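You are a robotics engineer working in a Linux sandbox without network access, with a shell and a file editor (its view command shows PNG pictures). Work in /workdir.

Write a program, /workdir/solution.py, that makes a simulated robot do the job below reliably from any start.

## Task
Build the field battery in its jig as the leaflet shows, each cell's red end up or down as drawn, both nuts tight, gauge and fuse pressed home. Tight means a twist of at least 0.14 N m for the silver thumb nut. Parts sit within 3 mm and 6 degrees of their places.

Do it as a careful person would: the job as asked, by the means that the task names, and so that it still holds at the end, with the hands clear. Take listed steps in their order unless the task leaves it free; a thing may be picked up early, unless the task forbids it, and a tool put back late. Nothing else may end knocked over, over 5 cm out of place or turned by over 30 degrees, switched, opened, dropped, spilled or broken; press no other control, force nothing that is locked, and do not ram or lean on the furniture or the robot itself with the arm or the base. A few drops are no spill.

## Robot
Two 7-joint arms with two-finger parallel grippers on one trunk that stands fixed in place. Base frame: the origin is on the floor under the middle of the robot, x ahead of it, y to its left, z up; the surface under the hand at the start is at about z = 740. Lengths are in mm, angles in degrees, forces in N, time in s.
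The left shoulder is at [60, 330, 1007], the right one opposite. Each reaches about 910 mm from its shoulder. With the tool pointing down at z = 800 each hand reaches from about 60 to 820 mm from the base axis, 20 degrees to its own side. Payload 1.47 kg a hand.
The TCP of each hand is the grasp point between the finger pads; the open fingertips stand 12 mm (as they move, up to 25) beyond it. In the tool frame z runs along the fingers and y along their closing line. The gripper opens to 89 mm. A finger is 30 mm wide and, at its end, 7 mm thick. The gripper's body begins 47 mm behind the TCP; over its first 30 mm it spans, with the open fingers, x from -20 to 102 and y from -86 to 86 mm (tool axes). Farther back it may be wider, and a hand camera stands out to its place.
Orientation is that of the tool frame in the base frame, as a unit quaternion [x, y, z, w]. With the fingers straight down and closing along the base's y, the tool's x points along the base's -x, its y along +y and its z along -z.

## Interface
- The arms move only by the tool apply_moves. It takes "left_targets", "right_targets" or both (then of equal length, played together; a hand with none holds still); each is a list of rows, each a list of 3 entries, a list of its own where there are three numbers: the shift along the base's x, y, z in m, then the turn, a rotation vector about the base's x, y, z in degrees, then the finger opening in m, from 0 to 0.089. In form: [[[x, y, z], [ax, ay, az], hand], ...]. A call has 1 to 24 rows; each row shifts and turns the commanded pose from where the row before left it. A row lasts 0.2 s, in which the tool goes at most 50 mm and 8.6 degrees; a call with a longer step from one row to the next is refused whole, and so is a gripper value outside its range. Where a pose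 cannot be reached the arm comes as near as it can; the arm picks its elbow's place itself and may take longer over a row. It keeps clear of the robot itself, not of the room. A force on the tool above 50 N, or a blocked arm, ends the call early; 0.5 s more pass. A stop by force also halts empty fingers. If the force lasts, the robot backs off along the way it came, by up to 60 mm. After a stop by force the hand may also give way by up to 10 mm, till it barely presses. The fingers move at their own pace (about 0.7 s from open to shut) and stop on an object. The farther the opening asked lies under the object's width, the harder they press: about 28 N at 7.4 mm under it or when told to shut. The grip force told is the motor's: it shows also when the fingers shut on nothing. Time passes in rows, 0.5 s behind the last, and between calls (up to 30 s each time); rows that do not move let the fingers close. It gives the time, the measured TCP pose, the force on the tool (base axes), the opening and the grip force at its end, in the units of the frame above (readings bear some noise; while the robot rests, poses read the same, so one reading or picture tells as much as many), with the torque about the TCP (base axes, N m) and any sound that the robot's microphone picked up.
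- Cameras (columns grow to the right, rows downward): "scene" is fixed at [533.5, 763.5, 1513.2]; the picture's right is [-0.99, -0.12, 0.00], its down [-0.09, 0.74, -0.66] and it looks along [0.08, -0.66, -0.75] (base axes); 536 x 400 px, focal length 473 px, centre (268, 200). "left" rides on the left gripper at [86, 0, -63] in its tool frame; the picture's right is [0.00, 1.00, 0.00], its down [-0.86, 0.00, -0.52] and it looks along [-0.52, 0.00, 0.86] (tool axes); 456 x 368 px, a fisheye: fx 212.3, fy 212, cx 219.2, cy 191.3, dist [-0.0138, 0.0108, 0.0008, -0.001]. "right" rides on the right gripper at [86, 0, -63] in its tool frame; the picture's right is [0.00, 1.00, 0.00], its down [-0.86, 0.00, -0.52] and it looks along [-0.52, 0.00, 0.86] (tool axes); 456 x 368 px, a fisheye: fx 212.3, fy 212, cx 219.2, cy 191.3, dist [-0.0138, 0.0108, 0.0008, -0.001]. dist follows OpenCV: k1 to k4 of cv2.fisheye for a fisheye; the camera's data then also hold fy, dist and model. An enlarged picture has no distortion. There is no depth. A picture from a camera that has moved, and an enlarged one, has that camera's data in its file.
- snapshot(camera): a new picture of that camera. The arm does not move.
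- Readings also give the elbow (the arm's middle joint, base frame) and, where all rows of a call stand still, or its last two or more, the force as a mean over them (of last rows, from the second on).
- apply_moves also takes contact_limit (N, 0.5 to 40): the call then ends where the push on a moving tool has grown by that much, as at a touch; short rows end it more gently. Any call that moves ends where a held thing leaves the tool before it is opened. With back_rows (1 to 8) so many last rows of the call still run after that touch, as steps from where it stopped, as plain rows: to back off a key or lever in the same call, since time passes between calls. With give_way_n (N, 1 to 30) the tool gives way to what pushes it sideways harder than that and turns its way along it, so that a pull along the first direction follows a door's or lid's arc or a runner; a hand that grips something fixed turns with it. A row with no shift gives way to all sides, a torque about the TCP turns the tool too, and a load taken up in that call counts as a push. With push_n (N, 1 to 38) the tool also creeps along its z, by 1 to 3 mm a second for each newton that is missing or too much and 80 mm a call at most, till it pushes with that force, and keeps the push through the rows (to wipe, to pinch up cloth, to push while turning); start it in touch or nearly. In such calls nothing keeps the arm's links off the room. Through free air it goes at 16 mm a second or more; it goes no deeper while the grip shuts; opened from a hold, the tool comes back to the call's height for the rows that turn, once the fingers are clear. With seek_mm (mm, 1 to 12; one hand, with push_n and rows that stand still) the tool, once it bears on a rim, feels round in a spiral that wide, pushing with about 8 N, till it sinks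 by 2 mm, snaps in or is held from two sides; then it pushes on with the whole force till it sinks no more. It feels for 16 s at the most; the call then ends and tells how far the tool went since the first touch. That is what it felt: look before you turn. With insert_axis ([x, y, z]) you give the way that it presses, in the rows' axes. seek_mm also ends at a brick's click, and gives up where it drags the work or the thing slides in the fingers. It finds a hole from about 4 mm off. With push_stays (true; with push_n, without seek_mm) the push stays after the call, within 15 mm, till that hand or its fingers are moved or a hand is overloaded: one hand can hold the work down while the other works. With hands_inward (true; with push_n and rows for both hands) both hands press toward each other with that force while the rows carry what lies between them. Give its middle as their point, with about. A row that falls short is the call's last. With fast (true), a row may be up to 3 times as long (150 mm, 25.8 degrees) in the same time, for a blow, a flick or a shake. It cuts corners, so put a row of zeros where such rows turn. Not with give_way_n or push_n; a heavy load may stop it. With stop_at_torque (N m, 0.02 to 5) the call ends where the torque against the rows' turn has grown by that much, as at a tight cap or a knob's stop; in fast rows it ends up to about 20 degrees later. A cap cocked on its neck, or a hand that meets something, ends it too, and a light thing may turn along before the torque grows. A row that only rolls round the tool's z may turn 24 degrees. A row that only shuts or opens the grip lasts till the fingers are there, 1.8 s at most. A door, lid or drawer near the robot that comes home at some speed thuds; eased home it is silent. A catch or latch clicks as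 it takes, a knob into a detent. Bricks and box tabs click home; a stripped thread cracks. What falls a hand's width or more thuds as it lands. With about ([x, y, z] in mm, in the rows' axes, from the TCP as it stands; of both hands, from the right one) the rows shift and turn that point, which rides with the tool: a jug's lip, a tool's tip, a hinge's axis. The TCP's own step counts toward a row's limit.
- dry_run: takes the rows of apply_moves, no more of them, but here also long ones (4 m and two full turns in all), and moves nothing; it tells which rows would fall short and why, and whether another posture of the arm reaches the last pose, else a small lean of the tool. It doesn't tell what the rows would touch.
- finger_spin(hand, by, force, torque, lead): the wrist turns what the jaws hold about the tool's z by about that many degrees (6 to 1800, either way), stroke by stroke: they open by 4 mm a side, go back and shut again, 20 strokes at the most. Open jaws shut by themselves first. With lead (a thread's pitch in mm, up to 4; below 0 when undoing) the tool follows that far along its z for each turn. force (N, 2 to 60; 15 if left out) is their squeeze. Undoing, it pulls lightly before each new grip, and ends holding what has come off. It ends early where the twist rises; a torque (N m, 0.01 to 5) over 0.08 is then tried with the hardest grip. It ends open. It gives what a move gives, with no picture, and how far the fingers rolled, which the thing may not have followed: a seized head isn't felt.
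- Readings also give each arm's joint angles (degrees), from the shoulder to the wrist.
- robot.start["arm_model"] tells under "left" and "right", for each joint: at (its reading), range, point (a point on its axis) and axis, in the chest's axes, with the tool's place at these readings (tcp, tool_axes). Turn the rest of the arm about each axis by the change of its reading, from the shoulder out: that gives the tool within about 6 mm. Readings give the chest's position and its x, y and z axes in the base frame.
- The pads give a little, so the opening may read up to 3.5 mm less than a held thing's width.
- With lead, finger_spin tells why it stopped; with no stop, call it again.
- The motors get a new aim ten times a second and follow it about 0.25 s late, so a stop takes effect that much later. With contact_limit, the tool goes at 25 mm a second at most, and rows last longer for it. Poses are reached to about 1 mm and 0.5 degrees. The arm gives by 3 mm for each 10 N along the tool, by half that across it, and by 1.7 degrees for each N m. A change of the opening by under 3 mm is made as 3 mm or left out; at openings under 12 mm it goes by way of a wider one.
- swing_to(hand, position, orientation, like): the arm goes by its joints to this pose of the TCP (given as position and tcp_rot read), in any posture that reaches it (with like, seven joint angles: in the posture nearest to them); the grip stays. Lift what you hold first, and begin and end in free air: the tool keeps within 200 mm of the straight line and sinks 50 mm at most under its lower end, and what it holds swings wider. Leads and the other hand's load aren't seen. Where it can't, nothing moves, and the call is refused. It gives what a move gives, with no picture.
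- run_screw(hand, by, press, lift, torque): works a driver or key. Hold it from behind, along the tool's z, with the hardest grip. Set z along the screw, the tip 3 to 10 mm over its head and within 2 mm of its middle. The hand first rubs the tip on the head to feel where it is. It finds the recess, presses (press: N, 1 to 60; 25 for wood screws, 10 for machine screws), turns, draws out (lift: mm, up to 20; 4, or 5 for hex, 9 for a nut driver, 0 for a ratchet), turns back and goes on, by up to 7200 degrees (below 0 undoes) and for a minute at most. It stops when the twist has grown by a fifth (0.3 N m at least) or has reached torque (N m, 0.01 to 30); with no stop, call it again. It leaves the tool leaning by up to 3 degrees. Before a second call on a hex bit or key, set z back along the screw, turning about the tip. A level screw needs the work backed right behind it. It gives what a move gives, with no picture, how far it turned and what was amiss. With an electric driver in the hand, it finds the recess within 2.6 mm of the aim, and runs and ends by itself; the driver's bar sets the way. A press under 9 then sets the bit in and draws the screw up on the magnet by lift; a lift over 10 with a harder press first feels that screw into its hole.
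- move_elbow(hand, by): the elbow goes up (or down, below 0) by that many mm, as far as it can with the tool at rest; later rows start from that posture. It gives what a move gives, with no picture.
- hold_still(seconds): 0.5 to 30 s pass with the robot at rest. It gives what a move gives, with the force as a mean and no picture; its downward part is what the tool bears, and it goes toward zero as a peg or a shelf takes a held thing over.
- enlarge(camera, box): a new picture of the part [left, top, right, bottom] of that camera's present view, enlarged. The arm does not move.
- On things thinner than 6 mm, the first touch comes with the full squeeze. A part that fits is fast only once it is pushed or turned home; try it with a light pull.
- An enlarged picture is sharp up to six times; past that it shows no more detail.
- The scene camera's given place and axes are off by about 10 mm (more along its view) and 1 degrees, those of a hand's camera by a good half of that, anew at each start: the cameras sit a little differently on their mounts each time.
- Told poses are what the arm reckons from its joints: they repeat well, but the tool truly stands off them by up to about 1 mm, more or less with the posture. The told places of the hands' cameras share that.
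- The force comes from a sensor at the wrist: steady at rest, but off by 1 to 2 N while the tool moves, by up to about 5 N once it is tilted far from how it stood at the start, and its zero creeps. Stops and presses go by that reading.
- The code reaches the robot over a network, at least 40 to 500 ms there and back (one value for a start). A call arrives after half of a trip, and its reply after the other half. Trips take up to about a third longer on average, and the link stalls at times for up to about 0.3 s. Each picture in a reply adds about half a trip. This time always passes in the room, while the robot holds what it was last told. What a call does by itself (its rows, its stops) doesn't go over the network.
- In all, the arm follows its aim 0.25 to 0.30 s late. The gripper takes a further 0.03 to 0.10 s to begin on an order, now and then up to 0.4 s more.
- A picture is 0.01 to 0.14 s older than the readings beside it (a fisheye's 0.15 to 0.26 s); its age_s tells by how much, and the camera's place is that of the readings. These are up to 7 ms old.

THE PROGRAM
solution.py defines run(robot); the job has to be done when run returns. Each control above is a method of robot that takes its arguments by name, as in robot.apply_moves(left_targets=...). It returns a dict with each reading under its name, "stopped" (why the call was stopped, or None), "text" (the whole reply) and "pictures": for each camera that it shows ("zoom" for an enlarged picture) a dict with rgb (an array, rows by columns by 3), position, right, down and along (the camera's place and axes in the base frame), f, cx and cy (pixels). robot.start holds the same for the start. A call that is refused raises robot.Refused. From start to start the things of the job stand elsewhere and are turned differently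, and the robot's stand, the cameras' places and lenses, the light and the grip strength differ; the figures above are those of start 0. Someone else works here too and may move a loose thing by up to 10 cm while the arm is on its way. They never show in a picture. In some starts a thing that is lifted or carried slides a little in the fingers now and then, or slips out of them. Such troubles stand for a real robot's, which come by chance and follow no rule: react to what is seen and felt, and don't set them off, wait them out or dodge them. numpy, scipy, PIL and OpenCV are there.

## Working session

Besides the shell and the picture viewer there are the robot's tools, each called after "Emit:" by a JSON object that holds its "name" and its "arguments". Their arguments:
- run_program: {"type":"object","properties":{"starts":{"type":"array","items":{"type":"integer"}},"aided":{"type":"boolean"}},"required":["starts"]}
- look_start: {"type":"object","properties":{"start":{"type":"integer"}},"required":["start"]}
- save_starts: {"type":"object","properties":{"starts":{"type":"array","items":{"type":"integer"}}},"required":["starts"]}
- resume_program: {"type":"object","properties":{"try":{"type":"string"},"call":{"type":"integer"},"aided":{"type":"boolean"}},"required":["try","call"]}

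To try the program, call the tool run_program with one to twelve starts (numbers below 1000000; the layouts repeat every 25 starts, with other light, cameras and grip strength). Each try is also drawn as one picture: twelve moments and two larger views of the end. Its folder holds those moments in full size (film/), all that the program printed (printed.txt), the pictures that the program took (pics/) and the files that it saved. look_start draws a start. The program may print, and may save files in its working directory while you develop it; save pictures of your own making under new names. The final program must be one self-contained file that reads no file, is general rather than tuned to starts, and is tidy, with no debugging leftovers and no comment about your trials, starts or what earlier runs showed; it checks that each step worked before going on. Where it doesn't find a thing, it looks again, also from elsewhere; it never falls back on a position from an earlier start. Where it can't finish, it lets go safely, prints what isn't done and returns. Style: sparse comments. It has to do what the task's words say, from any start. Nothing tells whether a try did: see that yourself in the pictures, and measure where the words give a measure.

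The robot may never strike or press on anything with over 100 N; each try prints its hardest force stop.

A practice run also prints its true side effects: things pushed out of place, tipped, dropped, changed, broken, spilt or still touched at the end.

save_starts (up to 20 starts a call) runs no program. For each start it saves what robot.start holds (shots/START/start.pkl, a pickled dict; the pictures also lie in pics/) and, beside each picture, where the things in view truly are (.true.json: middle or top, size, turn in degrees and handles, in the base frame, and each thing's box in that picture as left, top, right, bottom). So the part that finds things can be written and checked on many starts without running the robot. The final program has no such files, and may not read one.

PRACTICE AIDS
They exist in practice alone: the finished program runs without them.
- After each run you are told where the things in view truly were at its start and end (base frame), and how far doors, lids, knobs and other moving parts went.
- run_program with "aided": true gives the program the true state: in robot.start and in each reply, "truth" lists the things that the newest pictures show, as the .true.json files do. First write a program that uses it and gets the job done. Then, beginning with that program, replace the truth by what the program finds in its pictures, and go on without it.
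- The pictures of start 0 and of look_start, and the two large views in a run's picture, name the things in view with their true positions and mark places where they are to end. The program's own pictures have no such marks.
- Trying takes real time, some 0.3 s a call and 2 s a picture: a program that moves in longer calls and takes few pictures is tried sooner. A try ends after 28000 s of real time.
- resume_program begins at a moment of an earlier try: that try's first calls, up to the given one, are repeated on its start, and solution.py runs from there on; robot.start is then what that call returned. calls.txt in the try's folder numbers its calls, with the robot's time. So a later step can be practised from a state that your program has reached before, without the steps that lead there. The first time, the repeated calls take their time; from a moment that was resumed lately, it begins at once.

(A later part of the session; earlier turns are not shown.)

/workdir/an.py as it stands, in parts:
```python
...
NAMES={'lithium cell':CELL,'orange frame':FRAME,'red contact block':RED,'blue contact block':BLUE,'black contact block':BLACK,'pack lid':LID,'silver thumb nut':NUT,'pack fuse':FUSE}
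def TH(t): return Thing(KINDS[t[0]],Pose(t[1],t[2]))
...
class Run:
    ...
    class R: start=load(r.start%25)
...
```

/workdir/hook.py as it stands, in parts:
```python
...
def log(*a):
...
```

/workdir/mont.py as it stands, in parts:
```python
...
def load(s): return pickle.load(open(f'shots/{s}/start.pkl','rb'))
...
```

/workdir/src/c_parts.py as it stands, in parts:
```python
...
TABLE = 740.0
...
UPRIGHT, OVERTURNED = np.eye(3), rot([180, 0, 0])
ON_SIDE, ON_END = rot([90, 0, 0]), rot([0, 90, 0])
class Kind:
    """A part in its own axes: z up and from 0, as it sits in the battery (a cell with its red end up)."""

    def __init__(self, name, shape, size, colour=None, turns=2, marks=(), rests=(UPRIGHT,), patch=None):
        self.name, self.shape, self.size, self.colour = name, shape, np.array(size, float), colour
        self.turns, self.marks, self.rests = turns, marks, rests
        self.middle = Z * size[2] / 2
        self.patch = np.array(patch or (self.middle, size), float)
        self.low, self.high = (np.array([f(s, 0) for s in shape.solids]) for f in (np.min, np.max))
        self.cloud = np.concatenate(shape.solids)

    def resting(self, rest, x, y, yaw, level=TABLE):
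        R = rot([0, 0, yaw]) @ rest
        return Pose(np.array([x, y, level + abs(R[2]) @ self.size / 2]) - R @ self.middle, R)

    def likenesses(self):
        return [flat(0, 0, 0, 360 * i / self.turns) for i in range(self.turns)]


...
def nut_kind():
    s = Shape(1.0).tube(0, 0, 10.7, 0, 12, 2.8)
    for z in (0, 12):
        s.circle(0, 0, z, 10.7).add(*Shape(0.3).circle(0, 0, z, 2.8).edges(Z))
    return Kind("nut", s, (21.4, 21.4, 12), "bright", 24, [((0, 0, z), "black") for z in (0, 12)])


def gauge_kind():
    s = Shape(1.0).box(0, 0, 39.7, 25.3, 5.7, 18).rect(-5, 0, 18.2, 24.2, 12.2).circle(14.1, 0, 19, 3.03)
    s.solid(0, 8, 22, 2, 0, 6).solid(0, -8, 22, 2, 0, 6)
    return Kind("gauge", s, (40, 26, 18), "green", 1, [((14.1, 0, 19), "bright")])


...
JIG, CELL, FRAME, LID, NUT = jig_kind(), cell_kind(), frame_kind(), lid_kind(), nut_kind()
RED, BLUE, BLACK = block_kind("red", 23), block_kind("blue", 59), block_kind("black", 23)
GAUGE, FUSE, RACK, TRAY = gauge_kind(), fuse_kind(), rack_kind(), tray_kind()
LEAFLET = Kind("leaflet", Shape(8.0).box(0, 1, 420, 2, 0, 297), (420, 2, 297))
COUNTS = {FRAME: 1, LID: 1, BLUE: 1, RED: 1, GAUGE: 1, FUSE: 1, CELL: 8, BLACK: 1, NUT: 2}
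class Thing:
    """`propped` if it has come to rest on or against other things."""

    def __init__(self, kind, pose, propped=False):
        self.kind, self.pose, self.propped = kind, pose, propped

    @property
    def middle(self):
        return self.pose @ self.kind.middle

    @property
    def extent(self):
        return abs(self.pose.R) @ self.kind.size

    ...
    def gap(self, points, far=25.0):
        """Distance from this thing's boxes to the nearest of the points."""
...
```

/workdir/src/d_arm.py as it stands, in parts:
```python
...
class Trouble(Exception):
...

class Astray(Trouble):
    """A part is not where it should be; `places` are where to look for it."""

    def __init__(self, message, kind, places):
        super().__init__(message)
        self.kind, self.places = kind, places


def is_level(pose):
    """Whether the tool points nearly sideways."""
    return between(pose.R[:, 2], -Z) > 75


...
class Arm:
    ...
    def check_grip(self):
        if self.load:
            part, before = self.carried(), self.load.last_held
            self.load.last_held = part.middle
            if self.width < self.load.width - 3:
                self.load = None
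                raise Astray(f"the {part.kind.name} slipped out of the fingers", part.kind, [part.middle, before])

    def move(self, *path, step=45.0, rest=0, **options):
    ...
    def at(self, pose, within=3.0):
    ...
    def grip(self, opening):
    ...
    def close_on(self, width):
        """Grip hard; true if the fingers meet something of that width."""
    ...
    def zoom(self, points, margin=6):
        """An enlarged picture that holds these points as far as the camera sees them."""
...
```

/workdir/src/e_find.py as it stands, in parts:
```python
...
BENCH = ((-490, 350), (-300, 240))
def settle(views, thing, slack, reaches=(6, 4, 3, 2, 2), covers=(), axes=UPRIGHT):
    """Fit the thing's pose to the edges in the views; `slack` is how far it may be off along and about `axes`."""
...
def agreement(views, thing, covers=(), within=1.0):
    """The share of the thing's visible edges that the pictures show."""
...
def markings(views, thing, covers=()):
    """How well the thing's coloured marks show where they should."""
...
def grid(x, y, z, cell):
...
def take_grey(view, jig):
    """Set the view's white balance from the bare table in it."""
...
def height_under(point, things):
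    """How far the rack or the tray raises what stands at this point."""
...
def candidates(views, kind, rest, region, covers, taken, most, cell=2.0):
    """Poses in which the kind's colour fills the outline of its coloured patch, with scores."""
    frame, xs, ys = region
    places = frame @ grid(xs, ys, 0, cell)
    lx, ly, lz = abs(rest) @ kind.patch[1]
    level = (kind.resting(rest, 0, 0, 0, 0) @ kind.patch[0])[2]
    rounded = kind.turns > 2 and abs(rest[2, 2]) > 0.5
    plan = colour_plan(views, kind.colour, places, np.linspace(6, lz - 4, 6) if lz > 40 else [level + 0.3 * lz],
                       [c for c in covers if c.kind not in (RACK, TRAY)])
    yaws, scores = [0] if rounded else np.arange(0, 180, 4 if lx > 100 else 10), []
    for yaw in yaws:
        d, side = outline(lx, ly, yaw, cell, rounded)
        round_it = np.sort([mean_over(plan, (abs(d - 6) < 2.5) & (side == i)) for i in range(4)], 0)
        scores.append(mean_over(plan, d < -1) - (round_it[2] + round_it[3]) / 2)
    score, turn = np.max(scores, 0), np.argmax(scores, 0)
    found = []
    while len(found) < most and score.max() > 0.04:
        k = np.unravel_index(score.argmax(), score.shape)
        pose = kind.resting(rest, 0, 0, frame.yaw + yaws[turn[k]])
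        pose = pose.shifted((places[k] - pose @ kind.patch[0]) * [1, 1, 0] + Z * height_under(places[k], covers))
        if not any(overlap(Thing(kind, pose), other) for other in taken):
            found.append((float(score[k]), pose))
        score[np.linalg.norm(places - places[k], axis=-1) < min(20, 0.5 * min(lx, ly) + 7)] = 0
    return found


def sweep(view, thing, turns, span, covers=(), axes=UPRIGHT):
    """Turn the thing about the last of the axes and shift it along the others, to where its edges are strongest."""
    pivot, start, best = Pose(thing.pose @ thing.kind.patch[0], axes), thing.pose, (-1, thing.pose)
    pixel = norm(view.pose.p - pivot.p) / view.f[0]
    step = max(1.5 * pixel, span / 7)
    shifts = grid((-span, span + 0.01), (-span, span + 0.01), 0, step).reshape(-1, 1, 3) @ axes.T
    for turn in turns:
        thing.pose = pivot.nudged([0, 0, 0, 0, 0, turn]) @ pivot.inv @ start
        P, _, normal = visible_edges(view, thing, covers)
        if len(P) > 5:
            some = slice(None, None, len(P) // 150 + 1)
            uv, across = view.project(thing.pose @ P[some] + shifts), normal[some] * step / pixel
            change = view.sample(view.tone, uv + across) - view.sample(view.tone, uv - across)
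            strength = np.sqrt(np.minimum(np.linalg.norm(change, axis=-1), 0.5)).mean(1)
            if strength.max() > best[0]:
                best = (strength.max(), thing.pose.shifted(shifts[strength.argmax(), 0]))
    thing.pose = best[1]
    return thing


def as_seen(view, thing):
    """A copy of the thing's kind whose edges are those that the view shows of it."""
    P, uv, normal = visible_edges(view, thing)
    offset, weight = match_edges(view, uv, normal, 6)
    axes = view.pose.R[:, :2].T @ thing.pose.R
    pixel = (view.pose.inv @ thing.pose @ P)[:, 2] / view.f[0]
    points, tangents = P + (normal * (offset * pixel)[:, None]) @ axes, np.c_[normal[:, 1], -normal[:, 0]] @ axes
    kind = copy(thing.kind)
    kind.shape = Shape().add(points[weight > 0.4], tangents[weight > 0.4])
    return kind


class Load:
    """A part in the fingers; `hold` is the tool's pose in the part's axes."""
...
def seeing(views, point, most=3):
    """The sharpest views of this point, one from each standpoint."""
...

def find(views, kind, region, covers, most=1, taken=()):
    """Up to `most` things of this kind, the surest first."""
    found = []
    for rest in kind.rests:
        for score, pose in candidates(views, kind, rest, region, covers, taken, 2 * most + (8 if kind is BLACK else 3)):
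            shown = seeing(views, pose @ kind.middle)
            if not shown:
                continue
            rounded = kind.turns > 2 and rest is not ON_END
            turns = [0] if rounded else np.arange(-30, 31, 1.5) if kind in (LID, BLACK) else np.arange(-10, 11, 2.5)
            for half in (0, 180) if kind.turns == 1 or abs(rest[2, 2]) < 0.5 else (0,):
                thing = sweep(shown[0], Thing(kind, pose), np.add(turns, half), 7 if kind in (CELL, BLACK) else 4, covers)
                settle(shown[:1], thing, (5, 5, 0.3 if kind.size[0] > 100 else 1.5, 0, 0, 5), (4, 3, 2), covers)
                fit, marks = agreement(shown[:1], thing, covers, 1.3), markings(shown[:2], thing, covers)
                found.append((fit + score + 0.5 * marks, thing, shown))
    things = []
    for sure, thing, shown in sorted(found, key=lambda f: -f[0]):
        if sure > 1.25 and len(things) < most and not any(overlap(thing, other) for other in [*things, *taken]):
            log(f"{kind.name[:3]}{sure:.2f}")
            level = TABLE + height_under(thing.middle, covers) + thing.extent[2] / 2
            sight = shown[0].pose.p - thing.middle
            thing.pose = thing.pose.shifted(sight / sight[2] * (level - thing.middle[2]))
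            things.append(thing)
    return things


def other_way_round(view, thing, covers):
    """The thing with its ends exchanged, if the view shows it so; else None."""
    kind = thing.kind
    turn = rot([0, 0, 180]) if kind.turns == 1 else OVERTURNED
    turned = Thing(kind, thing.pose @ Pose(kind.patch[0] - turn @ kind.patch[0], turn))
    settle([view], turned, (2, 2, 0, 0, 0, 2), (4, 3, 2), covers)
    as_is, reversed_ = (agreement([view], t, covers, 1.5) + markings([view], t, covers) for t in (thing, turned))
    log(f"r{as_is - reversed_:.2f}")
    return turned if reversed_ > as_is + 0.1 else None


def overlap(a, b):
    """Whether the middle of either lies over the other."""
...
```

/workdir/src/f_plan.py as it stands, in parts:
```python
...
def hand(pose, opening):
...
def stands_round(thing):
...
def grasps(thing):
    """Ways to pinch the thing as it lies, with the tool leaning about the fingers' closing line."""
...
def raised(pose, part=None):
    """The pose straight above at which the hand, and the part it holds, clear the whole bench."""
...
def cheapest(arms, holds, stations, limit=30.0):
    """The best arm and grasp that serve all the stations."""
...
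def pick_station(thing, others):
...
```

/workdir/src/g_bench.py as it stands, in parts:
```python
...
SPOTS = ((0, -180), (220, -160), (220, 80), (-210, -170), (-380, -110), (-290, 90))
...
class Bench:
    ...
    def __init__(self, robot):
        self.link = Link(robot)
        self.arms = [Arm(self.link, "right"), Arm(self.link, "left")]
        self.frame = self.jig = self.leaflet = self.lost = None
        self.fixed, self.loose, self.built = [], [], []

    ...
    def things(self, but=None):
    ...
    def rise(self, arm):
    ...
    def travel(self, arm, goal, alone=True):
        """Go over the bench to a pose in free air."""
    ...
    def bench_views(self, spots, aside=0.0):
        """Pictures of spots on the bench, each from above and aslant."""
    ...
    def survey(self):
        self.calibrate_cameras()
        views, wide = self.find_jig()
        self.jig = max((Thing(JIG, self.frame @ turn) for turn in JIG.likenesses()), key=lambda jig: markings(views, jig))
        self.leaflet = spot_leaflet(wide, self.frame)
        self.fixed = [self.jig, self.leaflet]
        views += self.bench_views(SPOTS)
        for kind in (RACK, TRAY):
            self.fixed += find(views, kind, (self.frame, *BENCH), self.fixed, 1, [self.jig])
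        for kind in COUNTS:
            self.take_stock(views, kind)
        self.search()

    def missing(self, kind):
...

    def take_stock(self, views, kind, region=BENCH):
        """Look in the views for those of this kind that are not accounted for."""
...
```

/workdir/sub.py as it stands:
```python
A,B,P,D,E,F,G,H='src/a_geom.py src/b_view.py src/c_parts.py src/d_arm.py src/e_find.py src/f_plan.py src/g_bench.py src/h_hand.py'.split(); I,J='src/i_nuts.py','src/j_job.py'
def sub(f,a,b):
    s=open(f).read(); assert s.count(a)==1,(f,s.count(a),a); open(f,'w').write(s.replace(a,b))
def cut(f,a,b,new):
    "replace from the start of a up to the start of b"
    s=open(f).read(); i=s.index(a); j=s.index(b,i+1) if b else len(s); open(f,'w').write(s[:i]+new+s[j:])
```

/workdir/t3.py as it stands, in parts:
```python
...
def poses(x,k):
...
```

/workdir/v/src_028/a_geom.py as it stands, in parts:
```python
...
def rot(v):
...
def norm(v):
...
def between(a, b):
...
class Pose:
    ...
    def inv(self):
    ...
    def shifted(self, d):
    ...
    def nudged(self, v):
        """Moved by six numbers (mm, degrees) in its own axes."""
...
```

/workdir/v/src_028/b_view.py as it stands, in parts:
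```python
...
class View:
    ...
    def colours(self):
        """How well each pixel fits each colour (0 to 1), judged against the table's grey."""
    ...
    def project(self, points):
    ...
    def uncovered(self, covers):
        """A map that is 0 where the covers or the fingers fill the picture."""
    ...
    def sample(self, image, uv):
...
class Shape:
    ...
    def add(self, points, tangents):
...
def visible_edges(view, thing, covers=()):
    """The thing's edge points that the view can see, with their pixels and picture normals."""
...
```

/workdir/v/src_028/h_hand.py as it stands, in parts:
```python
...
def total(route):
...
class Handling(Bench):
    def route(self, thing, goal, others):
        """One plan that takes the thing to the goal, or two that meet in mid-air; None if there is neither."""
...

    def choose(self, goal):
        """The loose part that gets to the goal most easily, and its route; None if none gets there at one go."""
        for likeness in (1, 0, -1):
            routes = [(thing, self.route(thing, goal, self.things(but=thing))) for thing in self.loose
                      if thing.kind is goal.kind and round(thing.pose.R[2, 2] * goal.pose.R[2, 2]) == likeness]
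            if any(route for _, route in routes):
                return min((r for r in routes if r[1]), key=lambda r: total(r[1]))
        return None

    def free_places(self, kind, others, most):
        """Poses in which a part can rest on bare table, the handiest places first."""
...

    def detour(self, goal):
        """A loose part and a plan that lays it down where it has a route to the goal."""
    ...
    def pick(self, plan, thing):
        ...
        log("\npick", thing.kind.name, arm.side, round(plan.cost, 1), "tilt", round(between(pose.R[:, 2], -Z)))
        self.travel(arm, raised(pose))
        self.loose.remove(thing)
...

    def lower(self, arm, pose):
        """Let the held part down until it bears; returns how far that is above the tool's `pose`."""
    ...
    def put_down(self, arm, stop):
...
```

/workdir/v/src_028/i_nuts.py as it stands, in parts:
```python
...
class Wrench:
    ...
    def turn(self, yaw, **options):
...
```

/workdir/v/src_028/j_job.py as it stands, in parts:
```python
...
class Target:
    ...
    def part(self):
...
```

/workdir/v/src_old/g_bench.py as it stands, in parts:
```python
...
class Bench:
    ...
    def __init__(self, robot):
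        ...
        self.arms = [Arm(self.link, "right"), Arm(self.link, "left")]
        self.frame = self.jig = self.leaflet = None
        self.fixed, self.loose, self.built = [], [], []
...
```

View /workdir/v/z.png

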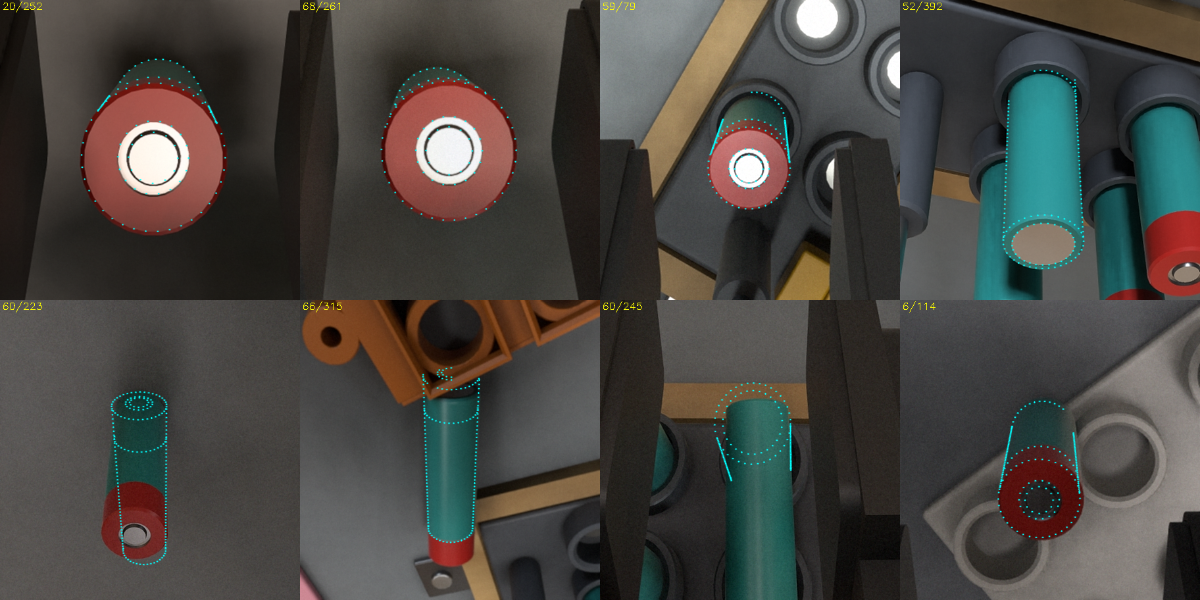

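```bash
cd /workdir && python - <<'E'
from sub import *
# parts
sub(P,'''    """A part in its own axes: z up and from 0, as it sits in the battery (a cell with its red end up)."""

    def __init__(self, name, shape, size, colour=None, turns=2, marks=(), rests=(UPRIGHT,), patch=None):
        self.name, self.shape, self.size, self.colour = name, shape, np.array(size, float), colour
        self.turns, self.marks, self.rests = turns, marks, rests
''','''    """A part in its own axes: z up and from 0, as it sits in the battery (a cell with its red end up)."""

    def __init__(self, name, shape, size, colour=None, turns=2, marks=(), rests=(UPRIGHT,), patch=None, falls=()):
        self.name, self.shape, self.size, self.colour = name, shape, np.array(size, float), colour
        self.turns, self.marks, self.rests, self.falls = turns, marks, rests, falls
''')
sub(P,'''24, [((0, 0, z), "black") for z in (0, 12)])''','''24, [((0, 0, z), "black") for z in (0, 12)], falls=(ON_END,))''')
sub(P,'''1, [((14.1, 0, 19), "bright")])''','''1, [((14.1, 0, 19), "bright")], falls=(ON_SIDE, ON_SIDE.T))''')
sub(P,'''    """`propped` if it has come to rest on or against other things."""

    def __init__(self, kind, pose, propped=False):
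        self.kind, self.pose, self.propped = kind, pose, propped
''','''    """`propped` if it has come to rest on or against other things; `vouched` if a second look has borne it out."""

    def __init__(self, kind, pose, propped=False):
        self.kind, self.pose, self.propped, self.vouched = kind, pose, propped, False
''')
# arm
cut(D,'class Astray','def is_level','''class Astray(Trouble):
    """A part is not where it should be; `places` are where to look for it."""

    def __init__(self, part, how, *places):
        super().__init__(f"the {part.kind.name} {how}")
        self.kind, self.places = part.kind, [part.middle, *places]


''')
sub(D,'''raise Astray(f"the {part.kind.name} slipped out of the fingers", part.kind, [part.middle, before])''','''raise Astray(part, "slipped out of the fingers", before)''')
# finding
sub(E,"pose = kind.resting(rest, 0, 0, frame.yaw + yaws[turn[k]])","pose = kind.resting(rest, 0, 0, frame.yaw + yaws[turn[k]], frame.p[2])")
E
python - <<'E'
import sys; sys.argv=['x']
exec(open('/workdir/an.py').read())
for run in (25,27,28):
  for d in sorted(glob.glob(f'runs/{run:03d}_*')):
    r=Run(run,int(d.split('start')[-1]))
    for l in r.log['text'].split('\n'):
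        if l.startswith('TROUBLE') or 'UNSEEN' in l: print(d[5:],l[:110])
r=Run(28,66); print([t for t in r.calls[315]['reply']['truth'] if t['name']=='lithium cell'][:2])
E
```

```text
025_start15 TROUBLE the cell does not go into its place @301 put down m1.00 end 2.7 
025_start15 TROUBLE the lid does not go into its place @693 put down m0.85 end 3.0 
025_start15 TROUBLE the lid does not go into its place @957 put down m0.86 end 3.0 
025_start15 TROUBLE the lid does not go into its place @1161 put down m0.86 end 2.9 
025_start15 TROUBLE the lid does not go into its place @1353 put down m0.99 end 2.1 
025_start15 TROUBLE the gauge does not go into its place @1811 put down m0.94 end -2.8 
025_start15 TROUBLE something is in the way to the fuse @1883 fus2.37 
025_start20 TROUBLE the lid is not where it was @388 lid1.95 
025_start21 TROUBLE the fingers missed the nut @441 nut2.25 
025_start21 TROUBLE the gauge does not go into its place @767 put down m0.93 end -0.4 
025_start21 TROUBLE the gauge does not go into its place @847 put down m0.86 end -0.2 
025_start21 TROUBLE the gauge does not go into its place @927 put down m0.79 >0.93 SLID [-0.1  0.1 -0.5] [ 0. -5. -0.] end
025_start21 TROUBLE the gauge does not go into its place @1016 put down m0.74 >0.99 SLID [-0.2  0.3 -2.1] [ 0. -3. -0.] en
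025_start21 TROUBLE the gauge does not go into its place @1097 put down m0.87 end 0.1 
025_start21 TROUBLE the gauge does not go into its place @1178 
025_start23 TROUBLE the red block is not where it was @305 red2.27 
025_start23 TROUBLE swing_to was refused: it found no way there; nothing moved @864 put down m0.82 end 0.1 
025_start5 TROUBLE there is no way to bring a fuse to its place @811 
025_start5 TROUBLE there is no way to bring a fuse to its place @811 
025_start5 TROUBLE there is no way to bring a fuse to its place @811 
025_start5 TROUBLE there is no way to bring a fuse to its place @811 
025_start5 TROUBLE there is no way to bring a fuse to its place @811 
025_start5 TROUBLE there is no way to bring a fuse to its place @811 
025_start5 TROUBLE there is no way to bring a fuse to its place @811 
025_start6 TROUBLE the gauge does not go into its place @851 put down m0.80 end -0.7 
025_start6 TROUBLE there is no way to bring a fuse to its place @914 
025_start6 TROUBLE there is no way to bring a fuse to its place @914 
025_start6 TROUBLE there is no way to bring a fuse to its place @914 
025_start6 TROUBLE there is no way to bring a fuse to its place @914 
025_start6 TROUBLE there is no way to bring a fuse to its place @914 
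025_start6 TROUBLE there is no way to bring a fuse to its place @914 
025_start6 TROUBLE there is no way to bring a fuse to its place @914 
028_start52 TROUBLE the cell slipped out of the fingers @100 cel2.30 
028_start52 TROUBLE the cell slipped out of the fingers @119 cel2.30 
028_start52 TROUBLE something is in the way to the cell @256 cel2.23 
028_start52 TROUBLE something is in the way to the cell @335 cel2.22 
028_start52 TROUBLE something is in the way to the cell @346 cel2.13 
028_start52 TROUBLE something is in the way to the cell @357 cel2.21 
028_start53 TROUBLE the nut is not where it was @447 nut1.99 
028_start53 TROUBLE the nut slipped out of the fingers @465 nut2.11 
028_start59 TROUBLE the nut slipped out of the fingers @489 nut2.14 
028_start59 TROUBLE there is no way to bring a gauge to its place @771 
028_start59 TROUBLE there is no way to bring a gauge to its place @798 
028_start59 TROUBLE there is no way to bring a gauge to its place @825 
028_start59 TROUBLE there is no way to bring a gauge to its place @852 
028_start59 TROUBLE there is no way to bring a gauge to its place @879 
028_start59 TROUBLE there is no way to bring a gauge to its place @906 
028_start60 TROUBLE the cell slipped out of the fingers @258 cel1.80 
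028_start60 TROUBLE the frame slipped out of the fingers @324 fra1.84 
028_start63 TROUBLE the blue block is not where it was @359 blu2.38 
028_start64 TROUBLE the red block is not where it was @344 red2.27 
028_start64 TROUBLE the fuse does not go into its place @897 put down m0.88 end 0.0 
028_start66 pick cell left 1.1 tilt 0 @259 s0.97 r0.28 s0.95 s0.92 s0.87 m0.46 h0.60 h0.64 h0.53 m0.60 a0.89 m0.63 a0.86 i
028_start66 TROUBLE the cell did not stay in its place @313 
028_start66 TROUBLE the cell lies the other way round @315 
028_start66 TROUBLE the cell lies the other way round @318 
028_start66 TROUBLE the cell lies the other way round @321 
028_start66 TROUBLE the cell lies the other way round @324 
028_start66 TROUBLE the cell lies the other way round @327 
028_start67 TROUBLE the cell slipped out of the fingers @181 cel1.68 
028_start67 TROUBLE the cell slipped out of the fingers @248 cel2.22 
028_start67 TROUBLE the cell slipped out of the fingers @319 cel2.22 
028_start67 TROUBLE the cell slipped out of the fingers @336 cel2.23 
028_start67 TROUBLE the cell slipped out of the fingers @354 cel2.23 
028_start67 TROUBLE the frame is not where it was @392 fra1.76 
028_start67 TROUBLE the nut slipped out of the fingers @563 nut2.02 
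[{'name': 'lithium cell', 'centre': [704.0, 35.0, 780.0], 'size': [18.0, 18.0, 65.0], 'yaw': -68.0, 'tilt': 0, 'foot_top_z': [748.0, 813.0]}, {'name': 'lithium cell', 'centre': [628.0, -109.0, 754.0], 'size': [18.0, 18.0, 65.0], 'yaw': 83.0, 'tilt': 82, 'foot_top_z': [737.0, 770.0]}]
```

```bash
cd /workdir && python - <<'E'
from sub import *
cut(E,'def sweep(','def as_seen','''def edge_strength(view, points, across):
    """The mean contrast across the edge points of each of several poses."""
    uv = view.project(points)
    change = view.sample(view.tone, uv + across) - view.sample(view.tone, uv - across)
    return np.sqrt(np.minimum(np.linalg.norm(change, axis=-1), 0.5)).mean(1)


def sweep(view, thing, turns, span, covers=(), axes=UPRIGHT):
    """Turn the thing about the last of the axes and shift it along the others, to where its edges are strongest."""
    pivot, start, best = Pose(thing.pose @ thing.kind.patch[0], axes), thing.pose, (-1, thing.pose)
    pixel = norm(view.pose.p - pivot.p) / view.f[0]
    step = max(1.5 * pixel, span / 7)
    shifts = grid((-span, span + 0.01), (-span, span + 0.01), 0, step).reshape(-1, 1, 3) @ axes.T
    for turn in turns:
        thing.pose = pivot.nudged([0, 0, 0, 0, 0, turn]) @ pivot.inv @ start
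        P, _, normal = visible_edges(view, thing, covers)
        if len(P) > 5:
            some = slice(None, None, len(P) // 150 + 1)
            strength = edge_strength(view, thing.pose @ P[some] + shifts, normal[some] * step / pixel)
            if strength.max() > best[0]:
                best = (strength.max(), thing.pose.shifted(shifts[strength.argmax(), 0]))
    thing.pose = best[1]
    return thing


def anneal(views, tints, thing, covers):
    """Shift and tip the thing at random, ever less, to where its colour (`tints`) and its edges show best."""
    kind, dice = thing.kind, np.random.default_rng(0)
    body = kind.patch[0] + 0.8 * kind.patch[1] * dice.uniform(-0.5, 0.5, (48, 3))
    spread = np.repeat([6, min(20, 1400 / kind.size.max())], 3)
    for scale in 0.78 ** np.arange(10):
        pivot, moves = thing.pose @ kind.patch[0], dice.normal(size=(500, 6)) * spread * scale * (np.arange(500) > 0)[:, None]
        turns, score = rot(moves[:, 3:]).transpose(0, 2, 1), 0

        def moved(points):
            return pivot + moves[:, None, :3] + (thing.pose @ points - pivot) @ turns

        for view in views:
            P, _, normal = visible_edges(view, thing, covers)
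            some = slice(None, None, len(P) // 80 + 1)
            score = score + view.sample(tints[view], view.project(moved(body))).mean(1)
            if len(P) > 5:
                score = score + 1.5 * edge_strength(view, moved(P[some]), normal[some] * (1 + 5 * scale))
        best = moves[score.argmax()]
        thing.pose = Pose(pivot + best[:3], rot(best[3:])) @ Pose(-pivot) @ thing.pose
    return thing


''')
cut(E,'def find(','def other_way_round','''def headings(view, kind, rest, pose, covers):
    """A rough pose turned to fit the view, either way round where that matters."""
    rounded = kind.turns > 2 and rest is not ON_END
    turns = [0] if rounded else np.arange(-30, 31, 1.5) if kind in (LID, BLACK) else np.arange(-10, 11, 2.5)
    return [sweep(view, Thing(kind, pose), np.add(turns, half), 7 if kind in (CELL, BLACK) else 4, covers)
            for half in ((0, 180) if kind.turns == 1 or abs(rest[2, 2]) < 0.5 else (0,))]


def find(views, kind, region, covers, most=1, taken=()):
    """Up to `most` things of this kind that stand on the bench, the surest first."""
    found = []
    for rest in kind.rests:
        for score, pose in candidates(views, kind, rest, region, covers, taken, 2 * most + (8 if kind is BLACK else 3)):
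            shown = seeing(views, pose @ kind.middle)
            for thing in headings(shown[0], kind, rest, pose, covers) if shown else ():
                settle(shown[:1], thing, (5, 5, 0.3 if kind.size[0] > 100 else 1.5, 0, 0, 5), (4, 3, 2), covers)
                fit, marks = agreement(shown[:1], thing, covers, 1.3), markings(shown[:2], thing, covers)
                found.append((fit + score + 0.5 * marks, thing, shown))
    things = []
    for sure, thing, shown in sorted(found, key=lambda f: -f[0]):
        if sure > 1.25 and len(things) < most and not any(overlap(thing, other) for other in [*things, *taken]):
            log(f"{kind.name[:3]}{sure:.2f}")
            level = TABLE + height_under(thing.middle, covers) + thing.extent[2] / 2
            sight = shown[0].pose.p - thing.middle
            thing.pose = thing.pose.shifted(sight / sight[2] * (level - thing.middle[2]))
            things.append(thing)
    return things


def credit(views, thing, covers):
    """How well the views bear the thing out, though each may show it a little aside."""
    shown, fits = seeing(views, thing.middle), []
    if len(shown) < 2 or thing.bottom < TABLE - 6 or any(t.kind is thing.kind and norm(t.middle - thing.middle) < 10 for t in covers):
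        return 0.0
    for view in shown:
        seen = settle([view], Thing(thing.kind, thing.pose), (0.5, 0.5, 0, 0, 0, 0), (5, 3, 2), covers, view.pose.R)
        fits.append(agreement([view], seen, covers, 1.3) + 0.5 * markings([view], seen, covers))
    return float(np.mean(fits))


def find_astray(views, kind, region, things):
    """A part that may have fallen anyhow, also on other things; None if the views do not show it."""
    frame, xs, ys = region
    alike = [t for t in things if t.kind in (kind, LEAFLET)]
    tints = {view: view.colours[kind.colour] * view.uncovered(alike) for view in views}
    guesses = [(score, rest, pose) for lift in range(0, 109, 12) for rest in kind.rests + kind.falls
               for score, pose in candidates(views, kind, rest, (frame.shifted(Z * lift), xs, ys), alike, (), 3)]
    found = [(credit(views, thing, things) + 0.08, thing) for thing in find(views, kind, region, things, 2, alike)]
    for _, rest, pose in sorted(guesses, key=lambda guess: -guess[0])[:10]:
        shown = seeing(views, pose @ kind.middle)
        for thing in headings(shown[0], kind, rest, pose, things) if len(shown) > 1 else ():
            settle(shown, anneal(shown, tints, thing, things), (3, 3, 3, 5, 5, 5), covers=things)
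            thing.propped = True
            found.append((credit(views, thing, things), thing))
    sure, thing = max(found, key=lambda f: f[0], default=(0, None))
    log("astray", np.round(sorted((f[0] for f in found), reverse=True)[:3], 2), thing and (thing.propped, frame.inv @ thing.middle))
    return thing if sure > 0.85 else None


''')
E
cat > t38.py <<'E'
"replay stray searches: run start kind call-of-trouble"
from an import *
def true_of(r,n,kind,known):
    T=[u for k in range(n,n+14) if k in r.calls for u in r.calls[k].get('reply',{}).get('truth',[]) if NAMES.get(u['name']) is kind]
    T=[u for u in T if all(norm(t.middle-u['centre'])>8 for t in known if t.kind is kind)]
    return T[-1] if T else None
ims=[]
for run,s in [(28,52),(28,53),(28,59),(28,60),(28,63),(28,64),(28,66),(28,67),(25,20),(25,23),(25,21)]:
    r=Run(run,s)
    for m in [m for m in r.marks if m['tag']=='trouble']:
        st=m['state']; frame=Pose(*st['frame']); things=[TH(t) for k in('fixed','built','loose') for t in st[k]]
        miss=[k for k in COUNTS if COUNTS[k]>sum(t.kind is k for t in things)]
        if not miss or any(a['load'] for a in st['arms']): 
            if (s,m['n'])!=(66,313): continue
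            things=[t for t in things if not(t.kind is CELL and abs(t.pose.R[2,2])<.5)]; miss=[CELL]; m=dict(m,n=309)
        kind=miss[0]; ns=[n for n in r.V if n>m['n']][:2]; views=[take_grey(r.view(n),frame) for n in ns]
        u=true_of(r,m['n'],kind,things)
        if u is None: print(s,m['n'],'no truth'); continue
        x,y,_=frame.inv@np.array(u['centre']); x+=30; y-=20; half=125+kind.size.max()/2; t0=time.time()
        print(s,m['n'],kind.name,end=' '); t=find_astray(views,kind,(frame,(x-half,x+half),(y-half,y+half)),things)
        print('| err',t and (t.middle-u['centre']).round(),'tilt',u['tilt'],t and round(between(t.pose.R[:,2],Z)),f'{time.time()-t0:.0f}s',flush=True)
E
time python t38.py 2>&1 | cut -c1-200
```

```text
52 100 cell cel2.31 astray [1.48 1.43 1.43] (False, array([-195.34,   94.7 ,    9.  ])) | err [-0.  1.  0.] tilt 90 90 10s
52 119 cell cel2.30 astray [1.43 1.41 1.38] (True, array([-141.24,  -56.11,   12.98])) | err [-2. -0.  4.] tilt 90 91 9s
52 256 cell cel2.24 astray [1.35 1.28 1.28] (False, array([-193.91,   93.52,    9.  ])) | err [-2. -0.  0.] tilt 90 90 11s
52 335 cell cel2.16 astray [1.31 1.3  1.3 ] (False, array([-195.7 ,   94.85,    9.  ])) | err [0. 1. 0.] tilt 90 90 11s
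52 346 cell cel2.13 astray [1.32 1.3  1.3 ] (True, array([-193.62,   93.56,   11.56])) | err [-2. -0.  3.] tilt 90 89 11s
52 357 cell cel2.12 astray [1.3  1.29 1.28] (False, array([-195.67,   94.98,    9.  ])) | err [0. 1. 0.] tilt 90 90 11s
53 447 nut nut2.00 astray [1.29 1.27 1.26] (False, array([-216.82,  -26.07,    6.  ])) | err [-3. -1.  0.] tilt 0 0 4s
53 465 nut nut2.25 astray [1.39 1.37 1.37] (True, array([-217.66,  -25.62,    6.72])) | err [-3. -0.  1.] tilt 0 8 3s
59 489 nut nut2.15 astray [1.38 1.37 1.33] (True, array([-197.45,   12.19,    7.45])) | err [0. 1. 1.] tilt 3 171 5s
59 771 no truth
59 798 no truth
59 825 no truth
59 852 no truth
59 879 no truth
59 906 no truth
60 258 cell cel1.79 cel1.62 astray [0.92 0.08 0.  ] (False, array([-86.72, -73.96,   9.  ])) | err [ 2. -2.  0.] tilt 90 90 5s
60 324 frame fra1.84 astray [1.49 0.98 0.84] (False, array([  17.35, -122.42,    8.6 ])) | err [ 1.  1. -0.] tilt 0 0 13s
63 359 blue block blu2.37 astray [1.55 1.47 1.47] (False, array([ 245.85, -149.12,    7.  ])) | err [0. 0. 0.] tilt 0 0 5s
64 344 red block red2.29 astray [1.53 1.45 1.45] (False, array([ 227.14, -109.97,    7.  ])) | err [-0. -0.  0.] tilt 0 0 5s
66 309 cell cel1.87 astray [1.25 1.21 1.15] (True, array([102.91, -58.48,  16.27])) | err [-1. -0.  2.] tilt 82 78 11s
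67 181 cell cel1.68 astray [1.26 1.15 1.08] (False, array([-204.21,  -15.63,   38.5 ])) | err [-2. -0.  0.] tilt 180 180 8s
67 248 cell cel2.19 astray [1.41 1.38 1.34] (True, array([-228.43,   94.07,   11.76])) | err [-3. -1.  3.] tilt 90 89 11s
67 319 cell cel2.23 astray [1.3  1.29 1.29] (False, array([-215.9 ,  118.43,    9.  ])) | err [-1. -0.  0.] tilt 90 90 11s
67 336 cell cel2.23 astray [1.36 1.35 1.33] (True, array([-215.3 ,  118.33,   11.55])) | err [-3. -1.  3.] tilt 90 89 11s
67 354 cell cel2.25 astray [1.37 1.36 1.35] (True, array([-215.55,  118.  ,   10.64])) | err [-2. -1.  2.] tilt 90 89 11s
67 392 frame fra1.75 astray [1.49 0.93 0.92] (False, array([ -50.57, -138.89,    8.6 ])) | err [-2. -0. -0.] tilt 0 0 14s
67 563 nut nut2.01 astray [1.39 1.38 1.36] (True, array([-150.15,  -21.24,    9.35])) | err [-2. -1.  3.] tilt 0 9 4s
20 388 lid lid1.95 astray [1.3  1.2  0.78] (False, array([  79.95, -189.62,    4.55])) | err [ 1.  1. -4.] tilt 0 0 7s
23 305 red block red2.27 astray [1.51 1.44 1.44] (False, array([ 264.53, -243.41,    7.  ])) | err [-1.  0.  0.] tilt 0 0 6s
21 441 nut nut2.24 astray [1.47 1.38 1.33] (False, array([-151.81,   29.68,    6.  ])) | err [ 1. -0.  0.] tilt 0 0 6s
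real	3m22.178s
user	3m21.657s
sys	0m0.303s
```

```bash
cd /workdir && python - <<'E'
from sub import *
sub(E,'''    found = [(credit(views, thing, things) + 0.08, thing) for thing in find(views, kind, region, things, 2, alike)]
''','''    cloud = np.concatenate([thing.cloud for thing in things])
    found = [(credit(views, thing, things) + 0.1, thing) for thing in find(views, kind, region, things, 2, alike)]
''')
sub(E,'''            found.append((credit(views, thing, things), thing))''','''            found.append((credit(views, thing, things) - 0.2 * (thing.gap(cloud) > 6), thing))''')

# bench
sub(G,"self.frame = self.jig = self.leaflet = self.lost = None","self.frame = self.jig = self.leaflet = None")
cut(G,'    def take_stock(',None,'''    def take_stock(self, views):
        """Look in the views for all the parts that are not accounted for."""
        for kind in filter(self.missing, COUNTS):
            self.loose += find(views, kind, (self.frame, *BENCH), self.fixed + self.built, self.missing(kind),
                               [self.jig] + self.loose)

    def look_round(self, kind, place, aside=0.0):
        """Look for a missing part round this place, also on top of other things."""
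        if self.missing(kind):
            x, y, _ = self.frame.inv @ place
            half = 125 + kind.size.max() / 2
            region = (self.frame, (x - half, x + half), (y - half, y + half))
            thing = find_astray(self.bench_views([(x, y)], aside), kind, region, self.things())
            if thing:
                thing.vouched = True
                self.loose.append(thing)

    def search(self):
        """Go over the whole bench again, from other places, while any part is missing."""
        for aside in (60, -60):
            if any(map(self.missing, COUNTS)):
                log("\\nsearch")
                views = self.bench_views(SPOTS, aside)
                if aside < 0:
                    self.loose = [thing for thing in self.loose if thing.propped]
                self.take_stock(views)
            for kind in COUNTS:
                for thing in self.fixed:
                    if thing.kind is not LEAFLET:
                        self.look_round(kind, thing.middle, aside)
''')
sub(G,'''        for kind in COUNTS:
            self.take_stock(views, kind)
        self.search()
''','''        self.take_stock(views)
        self.search()
''')

# handling
cut(H,'    def choose(','    def free_places(','''    def choose(self, goal):
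        """The loose part that gets to the goal most easily, and its route; None if none gets there at one go."""
        for likeness in (1, 0, -1):
            routes = [(thing, self.route(thing, goal, self.things(but=thing))) for thing in self.loose
                      if thing.kind is goal.kind and round(thing.pose.R[2, 2] * goal.pose.R[2, 2]) == likeness]
            if any(route for _, route in routes):
                return min((r for r in routes if r[1]), key=lambda r: total(r[1]))
        return None

''')
cut(H,'    def detour(','    def lower(','''    def shift(self, thing, goal=None):
        """Lay a loose part on free table, where it has a route to the goal; false if there is no way."""
        others = self.things(but=thing)
        pick, holds, found = pick_station(thing, others), grasps(thing), []
        for poses in self.free_places(thing.kind, others, 6):
            for staged in (Thing(thing.kind, pose) for pose in poses):
                plan = cheapest(self.arms, holds, [pick, pick_station(staged, others)])
                onward = plan and (self.route(staged, goal, others) if goal else [plan])
                if onward:
                    found.append([plan, *onward])
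            if found:
                plan = min(found, key=total)[0]
                self.pick(plan, thing)
                self.put_down(plan.arm, plan.stops[1])
                return True
        return False

    def sight(self, arm, thing, span, least=0.45):
        """Measure a thing again from where the hand now is; returns the picture, or None if it is not there."""
        view, covers = take_grey(arm.zoom(thing.cloud, 6 + 2 * span), self.frame), self.things(but=thing)
        turns = [0] if stands_round(thing) else np.linspace(-span, span, 9)
        seen = sweep(view, Thing(thing.kind, thing.pose), turns, span, covers)
        settle([view], seen, (5, 5, 1, 2, 2, 5) if thing.propped else (5, 5, 0, 0, 0, 5), (6, 4, 3, 2), covers)
        log(f"s{agreement([view], seen, covers, 2):.2f}")
        if agreement([view], seen, covers, 2) < least:
            return None
        thing.pose = seen.pose
        return view

    def recognise(self, arm, thing):
        """Make sure from above that a loose part lies as it is thought to."""
        self.loose.remove(thing)
        view = self.sight(arm, thing, 7, 0.75 if thing.kind is CELL and not thing.vouched else 0.45)
        if not view:
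            raise Astray(thing, "is not as it was")
        turned = thing.kind in (CELL, GAUGE, FUSE) and not thing.propped and other_way_round(view, thing, self.things())
        if turned:
            self.loose.append(turned)
            raise Trouble(f"the {thing.kind.name} lies the other way round")

    def pick(self, plan, thing):
        arm, grasp, stop = plan.arm, plan.grasp, plan.stops[0]
        thing.pose, arm.opening = stop.part, stop.opening
        pose = thing.pose @ grasp.hold
        log("\\npick", thing.kind.name, arm.side, round(plan.cost, 1), "tilt", round(between(pose.R[:, 2], -Z)))
        self.travel(arm, raised(pose, thing if thing.propped else None))
        self.recognise(arm, thing)
        clearance = thing.middle[2] + thing.extent[2] / 2 + 8 - hand(pose, stop.opening).bottom
        for upper, lower, span in ((clearance + 15, clearance, 2.5), (clearance, 3, 2), (3, 2, 0)):
            pose = thing.pose @ grasp.hold
            arm.move(pose.shifted(Z * upper), pose.shifted(Z * lower), rest=2, contact_limit=6)
            if not arm.at(pose.shifted(Z * lower)):
                raise Astray(thing, "cannot be reached")
            if span and not self.sight(arm, thing, span):
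                raise Astray(thing, "does not show between the fingers")
        if arm.move(pose, step=1, contact_limit=3)["stopped"]:
            arm.move(arm.aim.shifted(Z * 1.2))
        view = arm.close_on(grasp.width) and self.sight(arm, thing, 4 if thing.propped else 2)
        if not view:
            arm.grip(stop.opening)
            raise Astray(thing, "was missed by the fingers")
        arm.load = Load(arm, thing, view)
        arm.move(arm.aim.shifted(Z * 20), step=10)
        self.rise(arm)

''')
sub(H,"self.travel(arm, raised(pose, thing if thing.propped else None))","self.travel(arm, raised(pose))")
E
sed -n '/def lower/,$p' src/h_hand.py | head -5
```

```text
    def lower(self, arm, pose):
        """Let the held part down until it bears; returns how far that is above the tool's `pose`."""
        if arm.pose.p[2] - pose.p[2] > 4:
            arm.move(arm.aim.shifted(Z * (pose.p[2] + 3 - arm.pose.p[2])), step=2.5, contact_limit=5)
        if arm.pose.p[2] - pose.p[2] < 4.5:
```

```bash
cd /workdir && python - <<'E'
import glob,pickle,re,collections,numpy as np
S=collections.defaultdict(list)
for d in sorted(glob.glob('runs/02[78]_*')):
    for l in pickle.load(open(d+'/log.pkl','rb'))['text'].split('\n'):
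        if l.startswith('pick') and 'put down' not in l:
            k=l.split()[1]
            for m in re.findall(r'end (-?[\d.]+)',l): S['end '+k].append((float(m),d[5:]))
            for i,m in enumerate(re.findall(r' h([\d.]+)',l)): S[f'h{i}'].append((float(m),d[5:]))
            for m in re.findall(r' m([\d.]+) (?!SLID)',l): S['m '+k].append((float(m),d[5:]))
            for m in re.findall(r' a([\d.]+)',l): S['a '+k].append((float(m),d[5:]))
            s=re.findall(r' s([\d.]+)',l)
            if len(s)==5: S['confirm '+k].append((float(s[4]),d[5:])); S['low s '+k].append((min(map(float,s[1:4])),d[5:]))
for k,v in sorted(S.items()):
    v.sort(); print(k,len(v),[x[0] for x in v[:4]],v[len(v)//2][0],[x[0] for x in v[-3:]],v[0][1])
E
```

```text
a black 20 [0.7, 0.76, 0.76, 0.77] 0.87 [0.91, 0.91, 0.92] 028_start67
a blue 20 [0.67, 0.73, 0.74, 0.77] 0.84 [0.9, 0.92, 0.97] 028_start68
a cell 200 [0.6, 0.63, 0.67, 0.7] 0.88 [0.97, 0.98, 0.98] 028_start60
a frame 11 [0.86, 0.88, 0.9, 0.9] 0.91 [0.93, 0.94, 0.94] 028_start68
a fuse 24 [0.7, 0.71, 0.73, 0.73] 0.81 [0.86, 0.87, 0.87] 028_start64
a gauge 20 [0.6, 0.67, 0.69, 0.7] 0.79 [0.87, 0.88, 0.89] 028_start68
a lid 11 [0.79, 0.81, 0.82, 0.83] 0.86 [0.87, 0.89, 0.89] 028_start54
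a nut 40 [0.58, 0.7, 0.71, 0.72] 0.81 [0.93, 0.94, 0.95] 028_start53
a red 20 [0.67, 0.74, 0.74, 0.75] 0.78 [0.84, 0.85, 0.86] 028_start51
confirm black 10 [0.78, 0.81, 0.86, 0.93] 0.94 [0.95, 0.96, 0.96] 028_start59
confirm blue 10 [0.55, 0.62, 0.78, 0.84] 0.97 [0.97, 0.97, 0.98] 028_start64
confirm cell 88 [0.29, 0.67, 0.67, 0.7] 0.93 [0.97, 0.97, 0.97] 028_start66
confirm frame 10 [0.89, 0.92, 0.93, 0.94] 0.95 [0.96, 0.97, 0.98] 028_start68
confirm fuse 9 [0.76, 0.94, 0.94, 0.95] 0.95 [0.95, 0.95, 0.95] 028_start60
confirm gauge 9 [0.76, 0.8, 0.8, 0.8] 0.83 [0.91, 0.92, 0.98] 028_start52
confirm lid 10 [0.92, 0.94, 0.94, 0.94] 0.95 [0.97, 0.98, 0.99] 028_start64
confirm nut 20 [0.61, 0.63, 0.64, 0.65] 0.72 [0.79, 0.79, 0.8] 028_start63
confirm red 10 [0.81, 0.85, 0.85, 0.89] 0.94 [0.95, 0.96, 0.96] 028_start54
end black 10 [-0.6, -0.4, -0.1, 0.0] 0.0 [0.3, 0.4, 0.6] 028_start64
end blue 10 [0.0, 0.0, 0.1, 0.1] 0.1 [0.4, 0.6, 0.9] 028_start52
end cell 100 [-4.6, -3.9, -2.1, -1.8] 0.1 [5.7, 27.3, 29.9] 028_start66
end frame 11 [-0.2, -0.0, 0.0, 0.0] 0.2 [0.7, 1.4, 4.0] 028_start60
end lid 11 [-0.4, -0.2, -0.1, -0.1] 0.2 [0.4, 0.6, 7.1] 028_start60
end nut 20 [-1.9, -1.3, -1.3, -0.7] -0.2 [0.2, 0.2, 0.3] 028_start67
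end red 10 [-0.6, -0.5, -0.1, -0.0] 0.1 [0.2, 0.2, 0.4] 028_start53
h0 23 [0.6, 0.64, 0.79, 0.88] 0.94 [0.96, 0.96, 0.97] 028_start66
h1 23 [0.64, 0.74, 0.79, 0.92] 0.95 [0.96, 0.96, 0.96] 028_start66
h2 23 [0.53, 0.75, 0.76, 0.79] 0.89 [0.94, 0.94, 0.94] 028_start66
low s black 10 [0.72, 0.76, 0.8, 0.81] 0.84 [0.88, 0.88, 0.91] 028_start68
low s blue 10 [0.58, 0.6, 0.69, 0.81] 0.86 [0.91, 0.92, 0.94] 028_start51
low s cell 88 [0.58, 0.62, 0.62, 0.63] 0.83 [0.93, 0.94, 0.94] 028_start53
low s frame 10 [0.92, 0.92, 0.93, 0.93] 0.93 [0.94, 0.96, 0.96] 028_start52
low s fuse 9 [0.68, 0.74, 0.79, 0.8] 0.81 [0.85, 0.87, 0.88] 028_start68
low s gauge 9 [0.51, 0.72, 0.74, 0.76] 0.78 [0.82, 0.85, 0.9] 028_start68
low s lid 10 [0.87, 0.89, 0.91, 0.91] 0.91 [0.93, 0.94, 0.95] 028_start63
low s nut 20 [0.61, 0.62, 0.62, 0.62] 0.68 [0.73, 0.76, 0.77] 028_start67
low s red 10 [0.59, 0.68, 0.72, 0.73] 0.84 [0.86, 0.88, 0.89] 028_start51
m black 15 [0.77, 0.82, 0.85, 0.86] 0.9 [0.94, 0.95, 0.95] 028_start63
m blue 20 [0.79, 0.81, 0.9, 0.9] 0.95 [0.97, 0.97, 0.97] 028_start51
m cell 213 [0.46, 0.5, 0.6, 0.63] 0.91 [1.08, 1.12, 1.16] 028_start66
m frame 16 [0.93, 0.94, 0.95, 0.95] 0.96 [0.97, 0.97, 0.98] 028_start68
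m fuse 21 [0.85, 0.85, 0.87, 0.87] 0.9 [0.95, 0.95, 0.96] 028_start51
m gauge 16 [0.72, 0.77, 0.77, 0.79] 0.91 [0.95, 0.95, 0.96] 028_start68
m lid 21 [0.85, 0.85, 0.85, 0.87] 0.9 [0.95, 0.95, 0.96] 028_start52
m nut 40 [0.79, 0.82, 0.82, 0.83] 0.9 [0.94, 0.95, 0.95] 028_start67
m red 18 [0.75, 0.82, 0.87, 0.9] 0.91 [0.95, 0.96, 0.97] 028_start68
```

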